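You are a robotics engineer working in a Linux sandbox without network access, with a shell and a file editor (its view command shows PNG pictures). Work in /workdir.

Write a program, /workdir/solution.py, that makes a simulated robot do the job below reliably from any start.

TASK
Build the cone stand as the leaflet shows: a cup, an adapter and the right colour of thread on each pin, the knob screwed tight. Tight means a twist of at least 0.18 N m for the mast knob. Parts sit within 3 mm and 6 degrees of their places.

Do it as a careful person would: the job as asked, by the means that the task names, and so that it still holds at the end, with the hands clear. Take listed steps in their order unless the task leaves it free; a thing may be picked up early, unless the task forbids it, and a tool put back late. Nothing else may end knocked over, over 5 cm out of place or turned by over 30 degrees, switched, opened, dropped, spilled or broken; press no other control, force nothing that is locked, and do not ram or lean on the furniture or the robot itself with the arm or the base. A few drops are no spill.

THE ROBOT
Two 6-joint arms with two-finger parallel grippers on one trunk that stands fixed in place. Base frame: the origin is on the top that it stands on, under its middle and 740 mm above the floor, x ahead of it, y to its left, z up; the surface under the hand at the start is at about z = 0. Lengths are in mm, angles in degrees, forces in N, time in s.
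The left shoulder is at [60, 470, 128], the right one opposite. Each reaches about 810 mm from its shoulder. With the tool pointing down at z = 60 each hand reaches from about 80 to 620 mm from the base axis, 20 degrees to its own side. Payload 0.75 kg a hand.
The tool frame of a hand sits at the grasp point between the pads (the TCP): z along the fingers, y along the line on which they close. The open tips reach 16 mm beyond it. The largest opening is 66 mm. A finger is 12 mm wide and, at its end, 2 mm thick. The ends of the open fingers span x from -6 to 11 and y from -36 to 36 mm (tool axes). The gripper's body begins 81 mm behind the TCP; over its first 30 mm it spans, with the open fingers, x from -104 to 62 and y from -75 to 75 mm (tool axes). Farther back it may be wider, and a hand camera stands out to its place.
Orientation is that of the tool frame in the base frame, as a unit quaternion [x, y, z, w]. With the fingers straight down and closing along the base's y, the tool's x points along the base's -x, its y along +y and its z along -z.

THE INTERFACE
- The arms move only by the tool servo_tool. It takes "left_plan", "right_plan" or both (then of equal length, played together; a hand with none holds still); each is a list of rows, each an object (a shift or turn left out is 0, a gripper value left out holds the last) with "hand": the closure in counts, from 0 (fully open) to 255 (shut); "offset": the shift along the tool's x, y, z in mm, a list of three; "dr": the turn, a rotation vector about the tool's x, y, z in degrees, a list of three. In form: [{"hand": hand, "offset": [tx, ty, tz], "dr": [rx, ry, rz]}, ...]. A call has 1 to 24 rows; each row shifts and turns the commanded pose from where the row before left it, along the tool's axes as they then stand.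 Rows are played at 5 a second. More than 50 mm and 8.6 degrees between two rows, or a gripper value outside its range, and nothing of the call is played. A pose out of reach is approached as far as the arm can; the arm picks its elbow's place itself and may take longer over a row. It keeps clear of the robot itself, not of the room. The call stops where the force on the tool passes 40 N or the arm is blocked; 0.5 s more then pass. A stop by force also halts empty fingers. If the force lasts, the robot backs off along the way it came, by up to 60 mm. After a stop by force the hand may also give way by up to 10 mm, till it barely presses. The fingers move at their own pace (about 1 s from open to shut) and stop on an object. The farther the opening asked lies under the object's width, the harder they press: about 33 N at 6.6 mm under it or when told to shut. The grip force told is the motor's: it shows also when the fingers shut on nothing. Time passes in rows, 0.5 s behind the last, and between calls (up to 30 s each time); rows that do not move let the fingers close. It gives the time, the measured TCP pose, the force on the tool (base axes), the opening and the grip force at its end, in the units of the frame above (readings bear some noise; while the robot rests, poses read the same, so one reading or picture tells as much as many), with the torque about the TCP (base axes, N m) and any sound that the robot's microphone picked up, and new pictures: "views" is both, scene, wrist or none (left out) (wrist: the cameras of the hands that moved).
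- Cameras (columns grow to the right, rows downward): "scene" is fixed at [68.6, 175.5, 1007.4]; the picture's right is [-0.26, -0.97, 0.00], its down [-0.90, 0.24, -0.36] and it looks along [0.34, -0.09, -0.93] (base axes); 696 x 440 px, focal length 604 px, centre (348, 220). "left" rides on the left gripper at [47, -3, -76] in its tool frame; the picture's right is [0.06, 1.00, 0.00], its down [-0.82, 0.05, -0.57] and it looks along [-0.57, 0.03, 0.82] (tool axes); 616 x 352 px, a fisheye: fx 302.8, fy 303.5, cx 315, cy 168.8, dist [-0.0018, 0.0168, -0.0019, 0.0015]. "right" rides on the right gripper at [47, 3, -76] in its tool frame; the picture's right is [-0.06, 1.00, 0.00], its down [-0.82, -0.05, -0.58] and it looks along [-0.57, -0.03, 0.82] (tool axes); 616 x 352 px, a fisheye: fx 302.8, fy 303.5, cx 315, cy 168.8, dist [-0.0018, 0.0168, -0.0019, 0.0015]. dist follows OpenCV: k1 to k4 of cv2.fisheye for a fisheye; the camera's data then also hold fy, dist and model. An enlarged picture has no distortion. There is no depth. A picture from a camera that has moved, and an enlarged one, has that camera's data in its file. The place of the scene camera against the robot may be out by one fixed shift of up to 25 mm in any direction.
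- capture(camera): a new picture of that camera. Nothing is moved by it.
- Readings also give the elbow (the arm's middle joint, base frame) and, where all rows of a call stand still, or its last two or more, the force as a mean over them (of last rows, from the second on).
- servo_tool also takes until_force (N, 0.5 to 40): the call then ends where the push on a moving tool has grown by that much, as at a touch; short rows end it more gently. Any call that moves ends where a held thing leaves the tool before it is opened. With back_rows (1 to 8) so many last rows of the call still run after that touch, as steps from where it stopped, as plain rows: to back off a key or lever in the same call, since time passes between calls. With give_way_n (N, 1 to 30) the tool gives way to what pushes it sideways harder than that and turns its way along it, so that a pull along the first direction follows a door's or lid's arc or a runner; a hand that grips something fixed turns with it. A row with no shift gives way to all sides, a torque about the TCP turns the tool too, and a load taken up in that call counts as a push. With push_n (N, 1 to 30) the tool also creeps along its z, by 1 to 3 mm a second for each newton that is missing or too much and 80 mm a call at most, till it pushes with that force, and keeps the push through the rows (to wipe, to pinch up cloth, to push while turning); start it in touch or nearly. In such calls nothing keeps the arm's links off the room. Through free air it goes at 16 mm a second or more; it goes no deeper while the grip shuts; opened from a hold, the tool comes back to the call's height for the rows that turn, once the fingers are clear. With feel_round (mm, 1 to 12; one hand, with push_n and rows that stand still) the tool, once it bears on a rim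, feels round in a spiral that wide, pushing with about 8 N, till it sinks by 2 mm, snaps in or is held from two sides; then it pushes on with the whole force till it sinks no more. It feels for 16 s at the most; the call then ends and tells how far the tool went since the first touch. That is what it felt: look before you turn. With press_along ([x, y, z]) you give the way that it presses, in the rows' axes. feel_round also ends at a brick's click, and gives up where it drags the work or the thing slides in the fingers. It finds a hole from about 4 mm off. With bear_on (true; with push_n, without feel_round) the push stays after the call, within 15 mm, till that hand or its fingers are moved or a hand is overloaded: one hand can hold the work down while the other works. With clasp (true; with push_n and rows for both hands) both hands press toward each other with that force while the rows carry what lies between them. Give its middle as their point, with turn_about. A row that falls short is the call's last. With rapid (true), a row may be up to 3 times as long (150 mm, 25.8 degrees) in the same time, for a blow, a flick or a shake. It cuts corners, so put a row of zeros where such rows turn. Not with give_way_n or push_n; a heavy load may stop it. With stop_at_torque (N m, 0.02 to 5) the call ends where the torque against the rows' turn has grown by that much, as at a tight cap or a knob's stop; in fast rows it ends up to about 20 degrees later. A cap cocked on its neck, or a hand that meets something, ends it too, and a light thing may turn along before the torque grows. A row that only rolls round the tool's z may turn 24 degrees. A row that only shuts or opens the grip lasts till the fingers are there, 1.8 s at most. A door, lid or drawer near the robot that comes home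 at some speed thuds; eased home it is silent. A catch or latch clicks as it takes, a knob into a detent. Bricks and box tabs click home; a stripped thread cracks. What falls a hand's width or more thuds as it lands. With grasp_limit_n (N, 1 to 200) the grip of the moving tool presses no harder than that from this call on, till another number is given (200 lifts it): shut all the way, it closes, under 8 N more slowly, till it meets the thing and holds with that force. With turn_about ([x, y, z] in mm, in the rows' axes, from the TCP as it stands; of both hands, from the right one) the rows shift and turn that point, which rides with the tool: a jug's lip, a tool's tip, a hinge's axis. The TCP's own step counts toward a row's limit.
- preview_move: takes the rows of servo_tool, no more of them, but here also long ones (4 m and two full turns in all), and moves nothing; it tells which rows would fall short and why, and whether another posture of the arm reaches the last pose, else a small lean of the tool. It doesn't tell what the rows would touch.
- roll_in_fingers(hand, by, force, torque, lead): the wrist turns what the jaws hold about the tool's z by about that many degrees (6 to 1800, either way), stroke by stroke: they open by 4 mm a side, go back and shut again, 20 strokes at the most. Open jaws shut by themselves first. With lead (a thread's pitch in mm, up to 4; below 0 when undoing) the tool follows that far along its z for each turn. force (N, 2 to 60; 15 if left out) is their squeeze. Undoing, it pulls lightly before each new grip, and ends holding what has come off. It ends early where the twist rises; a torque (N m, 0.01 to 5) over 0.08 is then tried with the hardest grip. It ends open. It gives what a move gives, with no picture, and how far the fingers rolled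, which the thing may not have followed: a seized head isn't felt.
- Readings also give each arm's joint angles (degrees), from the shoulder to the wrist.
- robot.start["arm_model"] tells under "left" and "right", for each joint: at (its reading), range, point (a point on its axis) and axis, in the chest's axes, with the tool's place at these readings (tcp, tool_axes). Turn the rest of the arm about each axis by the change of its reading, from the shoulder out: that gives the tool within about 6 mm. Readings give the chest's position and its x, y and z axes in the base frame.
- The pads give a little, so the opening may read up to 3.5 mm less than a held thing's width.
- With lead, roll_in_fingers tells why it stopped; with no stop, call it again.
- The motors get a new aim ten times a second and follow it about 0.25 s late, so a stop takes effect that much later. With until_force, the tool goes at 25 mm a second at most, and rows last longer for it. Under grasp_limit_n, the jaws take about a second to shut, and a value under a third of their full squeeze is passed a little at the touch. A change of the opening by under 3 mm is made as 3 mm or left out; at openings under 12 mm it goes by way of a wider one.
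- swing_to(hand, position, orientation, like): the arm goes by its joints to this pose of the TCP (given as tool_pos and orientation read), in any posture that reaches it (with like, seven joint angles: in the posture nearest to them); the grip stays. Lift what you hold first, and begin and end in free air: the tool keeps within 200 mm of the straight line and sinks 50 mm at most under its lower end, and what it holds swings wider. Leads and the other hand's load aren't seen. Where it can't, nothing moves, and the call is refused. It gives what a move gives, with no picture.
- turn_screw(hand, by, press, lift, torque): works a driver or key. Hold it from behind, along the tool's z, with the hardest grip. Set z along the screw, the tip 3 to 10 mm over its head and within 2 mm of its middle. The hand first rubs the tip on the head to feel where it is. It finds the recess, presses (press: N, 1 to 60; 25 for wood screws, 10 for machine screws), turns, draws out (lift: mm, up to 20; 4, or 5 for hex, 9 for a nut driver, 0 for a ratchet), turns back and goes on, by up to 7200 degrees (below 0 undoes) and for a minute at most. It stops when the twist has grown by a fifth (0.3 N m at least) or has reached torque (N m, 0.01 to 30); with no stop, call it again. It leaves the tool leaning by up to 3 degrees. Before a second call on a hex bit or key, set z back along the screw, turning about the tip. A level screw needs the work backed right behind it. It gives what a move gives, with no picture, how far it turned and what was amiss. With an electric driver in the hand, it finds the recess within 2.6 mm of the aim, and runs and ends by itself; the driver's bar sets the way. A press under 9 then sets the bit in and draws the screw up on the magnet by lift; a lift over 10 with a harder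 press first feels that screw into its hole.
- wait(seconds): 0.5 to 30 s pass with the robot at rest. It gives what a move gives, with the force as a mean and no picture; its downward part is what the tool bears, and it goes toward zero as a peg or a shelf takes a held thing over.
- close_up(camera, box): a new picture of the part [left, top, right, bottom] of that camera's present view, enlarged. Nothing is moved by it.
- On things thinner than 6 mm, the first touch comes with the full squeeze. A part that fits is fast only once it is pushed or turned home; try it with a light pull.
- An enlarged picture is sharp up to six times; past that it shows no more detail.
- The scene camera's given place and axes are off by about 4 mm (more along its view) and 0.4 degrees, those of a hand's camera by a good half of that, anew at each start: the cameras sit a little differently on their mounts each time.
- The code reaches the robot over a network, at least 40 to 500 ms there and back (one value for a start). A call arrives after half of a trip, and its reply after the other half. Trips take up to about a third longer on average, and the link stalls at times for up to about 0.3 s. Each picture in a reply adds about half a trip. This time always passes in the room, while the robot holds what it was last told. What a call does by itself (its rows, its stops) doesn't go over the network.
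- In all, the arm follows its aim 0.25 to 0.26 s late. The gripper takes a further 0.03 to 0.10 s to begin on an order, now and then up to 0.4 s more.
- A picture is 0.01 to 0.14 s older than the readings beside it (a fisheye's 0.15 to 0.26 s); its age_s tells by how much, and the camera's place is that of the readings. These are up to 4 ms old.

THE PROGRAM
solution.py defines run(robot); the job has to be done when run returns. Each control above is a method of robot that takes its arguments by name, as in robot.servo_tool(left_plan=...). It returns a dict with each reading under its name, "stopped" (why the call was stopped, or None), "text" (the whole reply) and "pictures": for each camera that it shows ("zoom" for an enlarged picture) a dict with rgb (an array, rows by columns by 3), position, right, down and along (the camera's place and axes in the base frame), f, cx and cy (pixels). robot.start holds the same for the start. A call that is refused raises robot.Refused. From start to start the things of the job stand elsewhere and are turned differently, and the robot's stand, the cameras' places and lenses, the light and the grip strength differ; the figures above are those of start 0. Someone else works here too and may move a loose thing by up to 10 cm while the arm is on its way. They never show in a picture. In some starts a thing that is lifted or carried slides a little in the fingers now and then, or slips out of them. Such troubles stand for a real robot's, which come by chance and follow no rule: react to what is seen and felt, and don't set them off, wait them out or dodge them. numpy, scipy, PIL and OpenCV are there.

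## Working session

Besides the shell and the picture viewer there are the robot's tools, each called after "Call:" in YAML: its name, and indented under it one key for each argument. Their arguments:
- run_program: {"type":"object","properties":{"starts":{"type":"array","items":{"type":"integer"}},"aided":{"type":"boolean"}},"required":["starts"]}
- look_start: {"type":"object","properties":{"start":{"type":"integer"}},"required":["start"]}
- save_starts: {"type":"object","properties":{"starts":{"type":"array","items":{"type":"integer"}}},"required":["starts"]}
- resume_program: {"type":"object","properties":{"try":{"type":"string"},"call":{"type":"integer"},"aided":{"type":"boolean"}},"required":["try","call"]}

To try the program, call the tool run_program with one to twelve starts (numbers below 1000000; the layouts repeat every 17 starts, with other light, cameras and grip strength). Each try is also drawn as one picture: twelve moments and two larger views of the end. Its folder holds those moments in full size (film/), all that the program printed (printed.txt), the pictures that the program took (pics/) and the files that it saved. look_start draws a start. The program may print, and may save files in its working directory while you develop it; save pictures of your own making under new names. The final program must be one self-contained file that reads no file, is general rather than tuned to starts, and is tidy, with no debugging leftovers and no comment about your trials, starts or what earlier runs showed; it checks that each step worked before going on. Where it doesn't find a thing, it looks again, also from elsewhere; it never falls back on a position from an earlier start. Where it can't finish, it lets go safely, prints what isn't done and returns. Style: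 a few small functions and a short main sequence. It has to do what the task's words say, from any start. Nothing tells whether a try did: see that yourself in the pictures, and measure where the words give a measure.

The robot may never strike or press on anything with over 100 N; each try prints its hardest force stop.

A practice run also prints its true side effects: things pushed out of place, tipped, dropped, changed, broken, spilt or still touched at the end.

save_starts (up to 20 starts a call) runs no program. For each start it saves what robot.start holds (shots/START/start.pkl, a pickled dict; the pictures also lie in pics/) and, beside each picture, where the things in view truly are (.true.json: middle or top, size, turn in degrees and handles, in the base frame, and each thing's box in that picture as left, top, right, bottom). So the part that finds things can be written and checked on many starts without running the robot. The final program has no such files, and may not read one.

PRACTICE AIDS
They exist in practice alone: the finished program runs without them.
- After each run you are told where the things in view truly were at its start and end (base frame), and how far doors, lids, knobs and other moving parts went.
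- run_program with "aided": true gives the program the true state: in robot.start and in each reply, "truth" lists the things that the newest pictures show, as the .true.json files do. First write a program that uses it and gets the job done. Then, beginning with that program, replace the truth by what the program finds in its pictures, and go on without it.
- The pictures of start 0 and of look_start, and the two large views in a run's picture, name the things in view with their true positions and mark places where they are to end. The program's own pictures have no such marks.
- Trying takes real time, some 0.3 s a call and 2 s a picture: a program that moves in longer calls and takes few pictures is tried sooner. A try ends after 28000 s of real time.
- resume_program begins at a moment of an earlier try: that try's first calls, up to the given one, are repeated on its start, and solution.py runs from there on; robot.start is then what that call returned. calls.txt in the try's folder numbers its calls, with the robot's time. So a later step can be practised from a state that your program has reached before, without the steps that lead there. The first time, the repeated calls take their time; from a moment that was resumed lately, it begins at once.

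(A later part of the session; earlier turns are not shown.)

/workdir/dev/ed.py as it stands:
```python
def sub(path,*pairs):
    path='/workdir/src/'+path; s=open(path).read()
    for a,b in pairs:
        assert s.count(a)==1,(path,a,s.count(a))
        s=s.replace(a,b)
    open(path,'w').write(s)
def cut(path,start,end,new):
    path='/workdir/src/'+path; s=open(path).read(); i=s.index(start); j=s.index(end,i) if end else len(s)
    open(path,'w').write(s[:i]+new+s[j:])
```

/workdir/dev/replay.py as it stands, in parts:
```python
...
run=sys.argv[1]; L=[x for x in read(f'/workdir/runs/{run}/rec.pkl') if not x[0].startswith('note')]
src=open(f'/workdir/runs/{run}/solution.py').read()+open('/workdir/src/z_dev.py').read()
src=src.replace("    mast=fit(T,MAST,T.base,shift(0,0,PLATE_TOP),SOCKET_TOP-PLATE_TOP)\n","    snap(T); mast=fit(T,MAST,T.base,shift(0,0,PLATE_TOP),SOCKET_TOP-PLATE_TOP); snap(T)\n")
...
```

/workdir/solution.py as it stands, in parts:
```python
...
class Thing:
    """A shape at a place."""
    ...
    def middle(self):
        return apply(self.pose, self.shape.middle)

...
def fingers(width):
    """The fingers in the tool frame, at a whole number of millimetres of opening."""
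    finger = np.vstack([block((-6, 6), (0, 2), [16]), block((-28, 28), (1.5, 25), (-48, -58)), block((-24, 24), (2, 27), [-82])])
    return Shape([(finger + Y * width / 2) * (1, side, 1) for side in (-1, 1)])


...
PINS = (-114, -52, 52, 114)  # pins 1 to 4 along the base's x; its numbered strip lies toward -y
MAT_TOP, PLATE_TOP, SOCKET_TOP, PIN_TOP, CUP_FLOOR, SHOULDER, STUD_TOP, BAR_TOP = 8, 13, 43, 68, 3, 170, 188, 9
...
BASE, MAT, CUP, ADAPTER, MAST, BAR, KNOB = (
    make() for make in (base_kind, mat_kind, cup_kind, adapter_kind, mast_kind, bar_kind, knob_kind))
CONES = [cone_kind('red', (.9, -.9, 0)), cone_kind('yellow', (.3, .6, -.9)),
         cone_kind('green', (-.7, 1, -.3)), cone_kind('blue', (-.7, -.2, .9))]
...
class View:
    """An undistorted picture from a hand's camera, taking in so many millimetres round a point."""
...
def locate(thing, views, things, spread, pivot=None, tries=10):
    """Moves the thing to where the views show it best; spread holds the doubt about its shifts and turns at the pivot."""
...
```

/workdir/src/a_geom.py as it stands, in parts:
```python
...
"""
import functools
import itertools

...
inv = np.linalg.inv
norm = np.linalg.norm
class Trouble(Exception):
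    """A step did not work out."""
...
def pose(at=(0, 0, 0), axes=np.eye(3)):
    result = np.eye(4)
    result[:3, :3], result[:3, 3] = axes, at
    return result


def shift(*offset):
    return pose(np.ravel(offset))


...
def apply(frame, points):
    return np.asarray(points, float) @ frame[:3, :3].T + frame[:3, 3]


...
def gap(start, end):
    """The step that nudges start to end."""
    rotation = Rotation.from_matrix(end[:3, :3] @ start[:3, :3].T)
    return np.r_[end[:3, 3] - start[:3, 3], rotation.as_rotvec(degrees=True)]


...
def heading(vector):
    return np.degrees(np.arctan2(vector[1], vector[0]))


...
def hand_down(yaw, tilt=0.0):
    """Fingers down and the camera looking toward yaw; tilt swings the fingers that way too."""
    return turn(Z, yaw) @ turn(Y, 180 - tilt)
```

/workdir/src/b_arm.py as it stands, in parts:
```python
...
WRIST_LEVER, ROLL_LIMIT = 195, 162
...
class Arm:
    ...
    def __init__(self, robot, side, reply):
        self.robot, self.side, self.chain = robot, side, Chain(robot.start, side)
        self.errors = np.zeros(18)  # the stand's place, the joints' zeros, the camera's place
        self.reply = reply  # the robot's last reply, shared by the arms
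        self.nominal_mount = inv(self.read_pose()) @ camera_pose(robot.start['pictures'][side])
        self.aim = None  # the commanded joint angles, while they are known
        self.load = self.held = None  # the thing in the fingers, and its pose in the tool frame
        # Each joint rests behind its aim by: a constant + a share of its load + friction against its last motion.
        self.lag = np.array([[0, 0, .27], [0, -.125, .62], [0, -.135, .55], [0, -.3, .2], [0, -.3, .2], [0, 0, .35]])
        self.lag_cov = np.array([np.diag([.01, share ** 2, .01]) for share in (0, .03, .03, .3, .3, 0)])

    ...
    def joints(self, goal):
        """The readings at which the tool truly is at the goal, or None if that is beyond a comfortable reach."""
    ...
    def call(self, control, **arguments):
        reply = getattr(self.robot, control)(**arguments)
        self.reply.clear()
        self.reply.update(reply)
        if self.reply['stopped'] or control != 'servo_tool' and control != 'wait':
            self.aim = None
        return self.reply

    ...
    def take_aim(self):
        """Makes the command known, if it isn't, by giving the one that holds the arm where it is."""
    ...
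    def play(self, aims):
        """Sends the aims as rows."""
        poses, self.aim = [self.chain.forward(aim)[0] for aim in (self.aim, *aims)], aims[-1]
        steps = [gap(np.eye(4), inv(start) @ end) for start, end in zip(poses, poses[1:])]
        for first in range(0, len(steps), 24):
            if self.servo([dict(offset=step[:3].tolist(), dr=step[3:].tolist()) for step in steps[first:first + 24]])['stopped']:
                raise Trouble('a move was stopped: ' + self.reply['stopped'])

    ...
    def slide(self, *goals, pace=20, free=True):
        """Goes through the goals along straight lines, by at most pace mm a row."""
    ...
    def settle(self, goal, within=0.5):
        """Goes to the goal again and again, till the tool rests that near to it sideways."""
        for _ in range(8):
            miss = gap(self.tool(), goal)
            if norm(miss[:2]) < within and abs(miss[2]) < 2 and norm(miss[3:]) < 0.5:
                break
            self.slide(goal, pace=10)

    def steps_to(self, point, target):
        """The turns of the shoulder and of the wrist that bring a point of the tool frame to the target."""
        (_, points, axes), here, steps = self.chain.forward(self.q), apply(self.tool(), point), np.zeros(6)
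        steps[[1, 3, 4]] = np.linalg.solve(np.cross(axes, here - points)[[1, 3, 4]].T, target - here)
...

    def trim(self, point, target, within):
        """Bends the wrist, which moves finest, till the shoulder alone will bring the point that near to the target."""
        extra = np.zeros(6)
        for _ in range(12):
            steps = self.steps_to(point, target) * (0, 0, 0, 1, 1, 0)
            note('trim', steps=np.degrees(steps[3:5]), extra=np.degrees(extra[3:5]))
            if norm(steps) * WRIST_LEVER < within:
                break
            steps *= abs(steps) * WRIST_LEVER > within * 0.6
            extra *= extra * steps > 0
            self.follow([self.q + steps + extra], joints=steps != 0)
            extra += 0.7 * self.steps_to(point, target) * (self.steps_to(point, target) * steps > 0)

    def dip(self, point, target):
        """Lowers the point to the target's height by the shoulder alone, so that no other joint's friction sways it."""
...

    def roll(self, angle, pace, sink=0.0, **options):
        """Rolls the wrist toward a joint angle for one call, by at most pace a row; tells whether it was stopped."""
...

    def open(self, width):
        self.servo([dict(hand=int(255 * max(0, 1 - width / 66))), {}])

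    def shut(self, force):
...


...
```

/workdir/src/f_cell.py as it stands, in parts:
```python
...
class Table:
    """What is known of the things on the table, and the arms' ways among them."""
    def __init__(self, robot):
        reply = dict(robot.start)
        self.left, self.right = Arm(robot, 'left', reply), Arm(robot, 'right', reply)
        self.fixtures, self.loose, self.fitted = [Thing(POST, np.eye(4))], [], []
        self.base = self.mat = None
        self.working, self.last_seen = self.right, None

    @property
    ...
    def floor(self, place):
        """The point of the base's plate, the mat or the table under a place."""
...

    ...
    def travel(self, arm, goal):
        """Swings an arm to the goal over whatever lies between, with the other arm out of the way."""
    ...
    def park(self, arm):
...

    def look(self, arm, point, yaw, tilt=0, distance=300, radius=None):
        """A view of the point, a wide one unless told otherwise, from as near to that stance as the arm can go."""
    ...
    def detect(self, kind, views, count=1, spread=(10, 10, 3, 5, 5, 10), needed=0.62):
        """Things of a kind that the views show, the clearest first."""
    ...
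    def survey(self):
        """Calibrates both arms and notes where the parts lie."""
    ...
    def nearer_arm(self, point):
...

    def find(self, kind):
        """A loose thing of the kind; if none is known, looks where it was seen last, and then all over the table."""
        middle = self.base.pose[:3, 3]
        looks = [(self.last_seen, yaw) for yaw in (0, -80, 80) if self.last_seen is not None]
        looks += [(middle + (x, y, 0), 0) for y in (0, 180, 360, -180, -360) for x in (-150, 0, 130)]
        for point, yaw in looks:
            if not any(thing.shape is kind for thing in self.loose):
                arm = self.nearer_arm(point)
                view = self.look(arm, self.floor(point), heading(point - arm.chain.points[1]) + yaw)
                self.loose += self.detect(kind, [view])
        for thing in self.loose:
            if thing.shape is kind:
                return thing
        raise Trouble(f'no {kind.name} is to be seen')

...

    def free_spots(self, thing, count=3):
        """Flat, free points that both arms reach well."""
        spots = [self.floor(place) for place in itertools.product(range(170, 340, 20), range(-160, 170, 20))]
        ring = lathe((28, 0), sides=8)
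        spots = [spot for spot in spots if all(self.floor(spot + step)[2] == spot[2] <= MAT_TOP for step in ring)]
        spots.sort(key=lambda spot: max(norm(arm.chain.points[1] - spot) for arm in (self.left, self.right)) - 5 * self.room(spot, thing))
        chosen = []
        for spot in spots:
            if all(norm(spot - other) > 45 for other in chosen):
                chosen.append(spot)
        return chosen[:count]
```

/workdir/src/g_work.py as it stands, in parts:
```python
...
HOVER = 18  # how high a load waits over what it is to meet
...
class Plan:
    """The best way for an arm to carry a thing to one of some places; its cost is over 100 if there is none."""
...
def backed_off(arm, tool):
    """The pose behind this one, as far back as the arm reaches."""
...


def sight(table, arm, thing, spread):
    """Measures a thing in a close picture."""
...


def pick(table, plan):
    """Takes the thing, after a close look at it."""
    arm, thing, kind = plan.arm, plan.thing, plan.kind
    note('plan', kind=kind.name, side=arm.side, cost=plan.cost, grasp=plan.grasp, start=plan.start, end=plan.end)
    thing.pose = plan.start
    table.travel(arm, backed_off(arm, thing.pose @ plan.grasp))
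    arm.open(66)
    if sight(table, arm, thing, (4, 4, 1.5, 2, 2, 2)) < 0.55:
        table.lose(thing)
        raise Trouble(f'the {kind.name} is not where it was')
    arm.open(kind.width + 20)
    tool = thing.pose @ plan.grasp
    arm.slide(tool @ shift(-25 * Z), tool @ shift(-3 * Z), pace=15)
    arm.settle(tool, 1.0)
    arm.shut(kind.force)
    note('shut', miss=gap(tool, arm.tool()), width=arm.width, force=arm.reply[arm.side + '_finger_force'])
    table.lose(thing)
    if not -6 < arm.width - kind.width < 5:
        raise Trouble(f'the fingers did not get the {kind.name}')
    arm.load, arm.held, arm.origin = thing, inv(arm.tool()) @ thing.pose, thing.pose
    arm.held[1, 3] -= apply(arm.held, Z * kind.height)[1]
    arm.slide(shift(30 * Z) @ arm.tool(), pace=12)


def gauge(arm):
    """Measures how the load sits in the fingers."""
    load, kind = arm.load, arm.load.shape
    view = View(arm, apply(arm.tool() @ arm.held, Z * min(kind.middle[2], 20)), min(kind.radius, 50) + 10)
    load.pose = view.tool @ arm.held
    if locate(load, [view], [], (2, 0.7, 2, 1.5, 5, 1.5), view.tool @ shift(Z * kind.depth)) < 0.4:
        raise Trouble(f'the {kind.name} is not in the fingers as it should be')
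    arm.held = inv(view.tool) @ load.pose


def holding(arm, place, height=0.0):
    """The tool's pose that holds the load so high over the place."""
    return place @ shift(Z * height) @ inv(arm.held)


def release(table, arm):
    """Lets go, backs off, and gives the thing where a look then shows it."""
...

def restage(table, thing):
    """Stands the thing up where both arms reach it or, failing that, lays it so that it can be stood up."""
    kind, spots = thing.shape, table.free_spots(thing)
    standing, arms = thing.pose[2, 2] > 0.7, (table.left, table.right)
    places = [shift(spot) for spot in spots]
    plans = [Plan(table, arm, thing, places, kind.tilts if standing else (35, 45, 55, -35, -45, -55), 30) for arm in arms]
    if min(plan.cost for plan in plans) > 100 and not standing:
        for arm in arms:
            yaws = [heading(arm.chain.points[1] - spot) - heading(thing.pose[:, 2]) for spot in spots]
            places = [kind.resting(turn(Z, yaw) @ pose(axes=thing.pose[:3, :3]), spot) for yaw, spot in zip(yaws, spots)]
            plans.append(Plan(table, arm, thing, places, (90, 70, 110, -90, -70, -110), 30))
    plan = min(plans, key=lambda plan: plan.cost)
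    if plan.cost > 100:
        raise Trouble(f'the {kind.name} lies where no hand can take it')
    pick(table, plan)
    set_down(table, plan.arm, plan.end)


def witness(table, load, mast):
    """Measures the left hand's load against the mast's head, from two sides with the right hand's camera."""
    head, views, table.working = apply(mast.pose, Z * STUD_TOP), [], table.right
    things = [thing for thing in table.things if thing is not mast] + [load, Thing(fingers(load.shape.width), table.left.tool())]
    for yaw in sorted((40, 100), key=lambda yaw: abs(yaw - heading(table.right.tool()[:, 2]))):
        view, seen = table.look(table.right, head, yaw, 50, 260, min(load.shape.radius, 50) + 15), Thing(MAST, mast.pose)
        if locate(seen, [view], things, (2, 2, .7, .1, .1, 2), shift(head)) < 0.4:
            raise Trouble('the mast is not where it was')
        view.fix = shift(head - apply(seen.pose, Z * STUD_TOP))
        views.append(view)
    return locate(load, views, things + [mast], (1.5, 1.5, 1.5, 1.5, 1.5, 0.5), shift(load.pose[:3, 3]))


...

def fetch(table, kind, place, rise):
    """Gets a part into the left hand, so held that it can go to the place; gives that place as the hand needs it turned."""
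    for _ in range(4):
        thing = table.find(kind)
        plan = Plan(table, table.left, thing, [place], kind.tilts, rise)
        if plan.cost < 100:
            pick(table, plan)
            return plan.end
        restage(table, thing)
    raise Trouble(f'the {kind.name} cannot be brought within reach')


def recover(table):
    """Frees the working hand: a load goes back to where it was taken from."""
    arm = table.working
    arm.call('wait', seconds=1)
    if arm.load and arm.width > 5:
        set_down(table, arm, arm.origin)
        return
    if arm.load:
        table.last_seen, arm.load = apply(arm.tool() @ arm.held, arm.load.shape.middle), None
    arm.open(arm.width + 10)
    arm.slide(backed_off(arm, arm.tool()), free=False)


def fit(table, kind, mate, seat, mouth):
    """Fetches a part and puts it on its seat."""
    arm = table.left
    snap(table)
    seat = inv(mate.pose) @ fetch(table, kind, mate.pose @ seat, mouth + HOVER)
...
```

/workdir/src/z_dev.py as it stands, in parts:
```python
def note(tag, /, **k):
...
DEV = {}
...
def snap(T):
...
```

```bash
cd /workdir/dev; cp -r ../src /workdir/dev/src_before_main; cat > /tmp/e.py <<'E'
from ed import *
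sub('b_arm.py',("        self.load = self.held = None  # the thing in the fingers, and its pose in the tool frame\n",
 "        self.load = self.held = self.origin = None  # the thing in the fingers, its pose in the tool frame, and where it lay\n"),
 ("            note('trim', steps=np.degrees(steps[3:5]), extra=np.degrees(extra[3:5]))\n",""),
 ("""    def open(self, width):""","""    def rise(self, height):
        \"\"\"Goes straight up, as far as it reaches.\"\"\"
        goals = [shift(Z * up) @ self.tool() for up in np.arange(height, 0, -5)]
        for goal in [goal for goal in goals if self.joints(goal) is not None][:1]:
            self.slide(goal, pace=12, free=False)

    def open(self, width):"""))
cut('f_cell.py','    def find(self, kind):','    def free_spots','''    def part(self, kind):
        return next((thing for thing in self.fitted if thing.shape is kind), None)

    def search(self, kind, point=None):
        """Looks for one more thing of the kind: from several sides round a point, or else all over the table."""
        if point is None:
            looks = [(self.base.pose[:3, 3] + (x, y, 0), 0) for y in (0, 180, 360, -180, -360) for x in (-150, 0, 130)]
        else:
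            looks = [(point, yaw) for yaw in (0, -80, 80)]
        views = []
        for point, yaw in looks:
            arm = self.nearer_arm(point)
            views = views[-2:] + [self.look(arm, self.floor(point), heading(point - arm.chain.points[1]) + yaw)]
            for thing in self.detect(kind, views):
                note('refound', kind=kind.name, middle=thing.middle, z=thing.pose[:3, 2])
                return self.loose.insert(0, thing)

    def find(self, kind):
        """A loose thing of the kind."""
        if not any(thing.shape is kind for thing in self.loose):
            self.search(kind)
        for thing in self.loose:
            if thing.shape is kind:
                return thing
        raise Trouble(f'no {kind.name} is to be seen')

    def forget(self, thing):
        for things in self.loose, self.fitted:
            things[:] = [other for other in things if other is not thing]

''')
sub('f_cell.py',("        self.working, self.last_seen = self.right, None\n","        self.working, self.astray = self.right, []  # the arm that is over the table, and things that are not where they were\n"))
cut('g_work.py','def pick(table, plan):','def restage','''def pick(table, plan):
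    """Takes the thing, after a close look at it."""
    arm, thing, kind = plan.arm, plan.thing, plan.kind
    note('plan', kind=kind.name, side=arm.side, cost=plan.cost, grasp=plan.grasp, start=plan.start, end=plan.end)
    thing.pose = plan.start
    table.travel(arm, backed_off(arm, thing.pose @ plan.grasp))
    arm.open(66)
    table.astray.append(thing)
    if sight(table, arm, thing, (4, 4, 1.5, 2, 2, 2)) < 0.55:
        raise Trouble(f'the {kind.name} is not where it was')
    arm.open(kind.width + 20)
    tool = thing.pose @ plan.grasp
    arm.slide(tool @ shift(-25 * Z), tool @ shift(-3 * Z), pace=15)
    arm.settle(tool, 1.0)
    arm.shut(kind.force)
    note('shut', miss=gap(tool, arm.tool()), width=arm.width, force=arm.reply[arm.side + '_finger_force'])
    if not -6 < arm.width - kind.width < 5:
        raise Trouble(f'the fingers did not get the {kind.name}')
    table.forget(table.astray.pop())
    arm.load, arm.held, arm.origin = thing, inv(arm.tool()) @ thing.pose, thing.pose
    arm.held[1, 3] -= apply(arm.held, Z * kind.height)[1]
    arm.rise(70 if table.floor(thing.middle)[2] > MAT_TOP else 30)


def gauge(arm):
    """Measures how the load sits in the fingers, and tells whether it was seen there."""
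    load, kind, fits = arm.load, arm.load.shape, []
    view = View(arm, apply(arm.tool() @ arm.held, Z * min(kind.middle[2], 20)), min(kind.radius, 50) + 10)
    for spread in (2, 0.7, 2, 1.5, 5, 1.5), (5, 1, 5, 2, 12, 2):
        if not fits or fits[0][0] < 0.6:
            load.pose = view.tool @ arm.held
            fits.append((locate(load, [view], [], spread, view.tool @ shift(Z * kind.depth)), load.pose))
    score, load.pose = max(fits, key=lambda fit: fit[0])
    arm.held = inv(view.tool) @ load.pose if score > 0.4 else arm.held
    return score > 0.4


def holding(arm, place, height=0.0):
    """The tool's pose that holds the load so high over the place."""
    return place @ shift(Z * height) @ inv(arm.held)


def release(arm):
    """Lets go and backs off."""
    thing, arm.load = arm.load, None
    thing.pose = arm.tool() @ arm.held
    arm.open(thing.shape.width + 8)
    arm.slide(backed_off(arm, arm.tool()), pace=15)
    arm.open(66)
    return thing


def set_down(table, arm, place):
    table.travel(arm, shift(30 * Z) @ holding(arm, place))
    gauge(arm)
    arm.slide(shift(5 * Z) @ holding(arm, place), pace=12)
    arm.slide(shift(-1 * Z) @ holding(arm, place), pace=3, free=False)
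    table.astray.append(arm.load)
    if sight(table, arm, release(arm), (2, 2, 3, 3, 3, 2)) < 0.5:
        raise Trouble('a part did not stay where it was put')
    table.loose.insert(0, table.astray.pop())


''')
cut('g_work.py','def witness(table',None,'''def fetch(table, kind, place, rise):
    """Gets a part into the left hand, so held that it can go to the place; gives that place as the hand needs it turned."""
    for _ in range(4):
        thing = table.find(kind)
        plan = Plan(table, table.left, thing, [place], kind.tilts, rise)
        if plan.cost < 100:
            pick(table, plan)
            return plan.end
        restage(table, thing)
    raise Trouble(f'the {kind.name} cannot be brought within reach')


def free_hands(table):
    """Puts a load back where it was taken from, and gets the hands away from the parts."""
    for arm in sorted((table.left, table.right), key=lambda arm: arm.load is None):
        arm.call('wait', seconds=1)
        arm.aim = None
        if arm.load and arm.width < 5:
            arm.load.pose = arm.tool() @ arm.held
            table.astray.append(arm.load)
            arm.load = None
        if arm.load:
            arm.rise(70)
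            set_down(table, arm, arm.origin)
        elif arm.width < 60:
            arm.open(arm.width + 10)
            arm.slide(backed_off(arm, arm.tool()), free=False)
            arm.open(66)
''')
open('/workdir/src/h_job.py','w').write('''

# ---------------------------------------------------------------- the job

def side_view(table, point, yaw, radius):
    """A view of the mast's head by the right hand's camera, with the left hand staying where it is."""
    table.working = table.right
    return table.look(table.right, point, yaw, 50, 260, radius)


def witness(table, load):
    """Measures the left hand's load against the mast's head, from two sides."""
    mast, views = table.part(MAST), []
    head = apply(mast.pose, Z * STUD_TOP)
    things = [thing for thing in table.things if thing is not mast] + [load, Thing(fingers(load.shape.width), table.left.tool())]
    for yaw in sorted((40, 100), key=lambda yaw: abs(yaw - heading(table.right.tool()[:, 2]))):
        view, seen = side_view(table, head, yaw, min(load.shape.radius, 50) + 15), Thing(MAST, mast.pose)
        if locate(seen, [view], things, (2, 2, .7, .1, .1, 2), shift(head)) < 0.4:
            raise Trouble('the mast is not where it was')
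        view.fix = shift(head - apply(seen.pose, Z * STUD_TOP))
        views.append(view)
    return locate(load, views, things + [mast], (1.5, 1.5, 1.5, 1.5, 1.5, 0.5), shift(load.pose[:3, 3]))


def aim(table, arm, seat):
    """Measures the hovering load and what it is to meet; gives its place."""
    base, before = table.base, table.base.pose
    if not gauge(arm):
        raise Trouble(f'the {arm.load.shape.name} is not in the fingers as it should be')
    if table.part(MAST):
        if witness(table, arm.load) > 0.4:
            arm.held = inv(arm.tool()) @ arm.load.pose
    elif locate(base, [View(arm, (before @ seat)[:3, 3], 250)], table.things + [arm.load], (1, 1, .01, .01, .01, .3)) < 0.45:
        base.pose = before
        raise Trouble('the base is not where it was')
    return base.pose @ seat


def height(arm, place):
    """How high the load is over its place."""
    return (inv(place) @ arm.tool() @ arm.held)[2, 3]


def enter(arm, place, mouth):
    """Lines the load up with the mouth, which it meets at that height over its place, and tells whether it went in."""
    arm.settle(holding(arm, place, mouth + HOVER - 3), 1.0)
    arm.slide(holding(arm, place, mouth + 4), pace=6)
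    arm.trim(arm.held[:3, 3], apply(place, Z * mouth), arm.load.shape.play)
    note('trimmed', at=(inv(place) @ arm.tool() @ arm.held)[:3, 3], steps=np.degrees(arm.steps_to(arm.held[:3, 3], apply(place, Z * mouth))[3:5]))
    arm.dip(arm.held[:3, 3], apply(place, Z * (mouth - 5)))
    note('dipped', at=(inv(place) @ arm.tool() @ arm.held)[:3, 3] - Z * mouth, force=arm.reply[arm.side + '_contact_force'])
    return height(arm, place) < mouth - 1.2


def lower(arm, place, mouth):
    """Lowers the load to its place and tells whether it got there."""
    for level in sorted({max(mouth - 14, -1), -1}, reverse=True):
        for extra in 0, 2:
            if not extra or height(arm, place) > level + 3.5:
                arm.slide(holding(arm, place, level - extra), pace=10, free=False)
                note('lowered', level=level, at=(inv(place) @ arm.tool() @ arm.held)[:3, 3], force=arm.reply[arm.side + '_contact_force'])
        if height(arm, place) > level + 4:
            return False
    return True


def insert(table, kind, seat, mouth):
    """Fetches a part and puts it on its pin, socket, spigot or stud, as far as it goes without turning."""
    arm = table.left
    seat = inv(table.base.pose) @ fetch(table, kind, table.base.pose @ seat, mouth + HOVER)
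    table.travel(arm, holding(arm, table.base.pose @ seat, mouth + HOVER))
    for _ in range(6):
        place = aim(table, arm, seat)
        if enter(arm, place, mouth) and (kind is KNOB or lower(arm, place, mouth)):
            return
        arm.slide(holding(arm, place, mouth + HOVER), pace=12, free=False)
    raise Trouble(f'the {kind.name} does not go home')


def seated(table, thing, seat):
    """Looks whether the thing is on its seat, from where the left hand is and then from elsewhere."""
    kind, place = thing.shape, table.base.pose @ seat
    for yaw in None, -75, -15:
        thing.pose = place
        if yaw is None:
            view = View(table.left, thing.middle, kind.radius + 15)
        else:
            view = table.look(table.left, thing.middle, yaw, 10, 200 + kind.radius / 2, kind.radius + 15)
        if locate(thing, [view], table.things, (2, 2, 3, 3, 3, 2)) > 0.55:
            miss = gap(place, thing.pose)
            note('seated?', kind=kind.name, miss=miss)
            if norm(miss[:2]) < 5 and abs(miss[2]) < 3 and norm(miss[3:5]) < 5:
                thing.pose = place
                return True
    return False


def recover(table, kind, seat):
    """Frees the hands and looks for what has gone astray, which may have dropped onto its seat."""
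    free_hands(table)
    while table.astray:
        thing = table.astray.pop()
        point = thing.middle
        table.forget(thing)
        if thing.shape is kind and norm((point - (table.base.pose @ seat)[:3, 3])[:2]) < 30 and seated(table, thing, seat):
            table.fitted.append(thing)
        else:
            table.search(thing.shape, point)


def put_on(table, kind, seat, mouth):
    """Puts a part on its seat and sees that it is there."""
    insert(table, kind, seat, mouth)
    if kind is KNOB:
        table.left.roll(-ROLL_LIMIT, 8, sink=3)
        table.fitted.append(Thing(KNOB, table.base.pose @ seat))
        table.left.load = None
        return
    table.astray.append(table.left.load)
    if not seated(table, release(table.left), seat):
        raise Trouble(f'the {kind.name} is not on its seat')
    table.fitted.append(table.astray.pop())


def regrip(table, force):
    """Lets go of the knob, winds the wrist back and takes hold again."""
    arm, knob = table.left, table.part(KNOB)
    arm.open(KNOB.width + 10)
    arm.roll(ROLL_LIMIT, 23)
    arm.settle(shift(apply(knob.pose, Z * 24)) @ hand_down(heading(-arm.tool()[:, 0])), 1.0)
    arm.shut(force)
    if not -6 < arm.width - KNOB.width < 4:
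        table.astray.append(knob)
        raise Trouble('the knob has come off')


def tighten(arm, twist):
    """Turns on in small steps till the twist reads that much, then takes the mast and the bar back to the middle of their play."""
    for _ in range(16):
        arm.take_aim()
        arm.roll(np.degrees(arm.aim[5]) - 3, 1.5)
        note('slow', Tq=arm.reply['left_ft_torque'][2], q=arm.reply['left_joint angles'][6], heard=arm.reply.get('heard'))
        if arm.reply['left_ft_torque'][2] > twist:
            arm.take_aim()
            arm.roll(np.degrees(arm.aim[5]) + 7, 1.5)
            return True
    return False


def check_head(table):
    """Sees that the knob is down on the bar, and that the bar lies along the row of pins."""
    bar, knob = Thing(BAR, table.part(BAR).pose), Thing(KNOB, table.part(KNOB).pose)
    for yaw in 40, 100:
        view, bar.pose, knob.pose = side_view(table, knob.middle, yaw, 65), table.part(BAR).pose, table.part(KNOB).pose
        score = locate(bar, [view], [knob], (1.5, 1.5, 1.5, .5, .5, 3))
        knob.pose = bar.pose @ shift(Z * (BAR_TOP + 1))
        score = min(score, locate(knob, [view], [bar], (.3, .3, 2, .1, .1, .1)))
        lift, skew = (inv(bar.pose) @ knob.pose)[2, 3] - BAR_TOP, gap(table.base.pose, bar.pose)[5]
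        note('head', score=score, lift=lift, skew=skew)
        if score > 0.4 and lift < 1.5 and abs(skew) < 4.5:
            return
    raise Trouble('the knob is not down on a straight bar')


def screw(table):
    """Runs the knob down its thread and tightens it."""
    arm, knob, friction = table.left, table.part(KNOB), [0.04]
    if norm(arm.tool()[:3, 3] - knob.middle) > 35:
        table.travel(arm, shift(apply(knob.pose, Z * 50)) @ hand_down(-90))
    for _ in range(16):
        regrip(table, 12)
        if not arm.roll(-ROLL_LIMIT, 16, stop_at_torque=0.12):
            friction.append(arm.reply['left_ft_torque'][2])
            note('stroke', Tq=friction[-1], w=arm.width)
            continue
        regrip(table, 30)
        if tighten(arm, np.median(friction) + 0.28):
            arm.open(KNOB.width + 14)
            arm.rise(40)
            return check_head(table)
    raise Trouble('the knob does not get tight')


def fit(table, kind, seat, mouth):
    """Does one step of the leaflet, and tries again where something goes wrong."""
    count = len(table.fitted)
    for attempt in range(8):
        try:
            if attempt:
                recover(table, kind, seat)
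            if len(table.fitted) == count:
                put_on(table, kind, seat, mouth)
            return screw(table) if kind is KNOB else None
        except (Trouble, table.left.robot.Refused) as trouble:
            note('TROUBLE', what=str(trouble))
            reason = trouble
    raise Trouble(reason)


# The leaflet's steps: the part, its seat's x and height on the base, and the height at which it meets its pin, socket or stud.
STEPS = ([(CUP, x, PLATE_TOP, PIN_TOP) for x in PINS]
         + [(ADAPTER, x, PLATE_TOP + CUP_FLOOR, PIN_TOP) for x in PINS]
         + [(cone, x, PLATE_TOP + CUP_FLOOR, PIN_TOP) for cone, x in zip(CONES, PINS)]
         + [(MAST, 0, PLATE_TOP, SOCKET_TOP), (BAR, 0, PLATE_TOP + SHOULDER, PLATE_TOP + SHOULDER + 6.75),
            (KNOB, 0, PLATE_TOP + SHOULDER + BAR_TOP, PLATE_TOP + STUD_TOP)])


def run(robot):
    robot = dev_start(robot)
    table, steps = Table(robot), list(STEPS)
    try:
        table.survey()
        while steps:
            kind, x, z, mouth = steps[0]
            snap(table)
            fit(table, kind, shift(x, 0, z), mouth - z)
            steps.pop(0)
    except (Trouble, robot.Refused) as trouble:
        print(f'Gave up, as {trouble}. Not done:', ', '.join(step[0].name for step in steps))
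    for action in free_hands, lambda table: table.park(table.right), lambda table: table.park(table.left):
        with contextlib.suppress(Trouble, robot.Refused):
            action(table)
''')
sub('a_geom.py',("import functools\n","import contextlib\nimport functools\n"))
open('/workdir/src/z_dev.py','a').write('''
def dev_start(robot):
    import sys; sys.path.insert(0, '/workdir/dev')
    from rec import Rec
    DEV['rec'] = Rec(robot)
    return DEV['rec']
''')
E
python3 /tmp/e.py 2>&1 || (cp /tmp/e.py ./e_tmp.py; python3 e_tmp.py; rm e_tmp.py); ./build.sh; grep -n "lose\|last_seen" ../src/*.py; wc -l ../solution.py
```

```text
Traceback (most recent call last):
  File "/tmp/e.py", line 1, in <module>
    from ed import *
ModuleNotFoundError: No module named 'ed'
../src/e_vision.py:16:        self.read(arm, arm.robot.close_up(camera=arm.side, box=box)['pictures']['zoom'])
../src/g_work.py:50:    """Measures a thing in a close picture."""
../src/g_work.py:55:    """Takes the thing, after a close look at it."""
1308 ../solution.py
```

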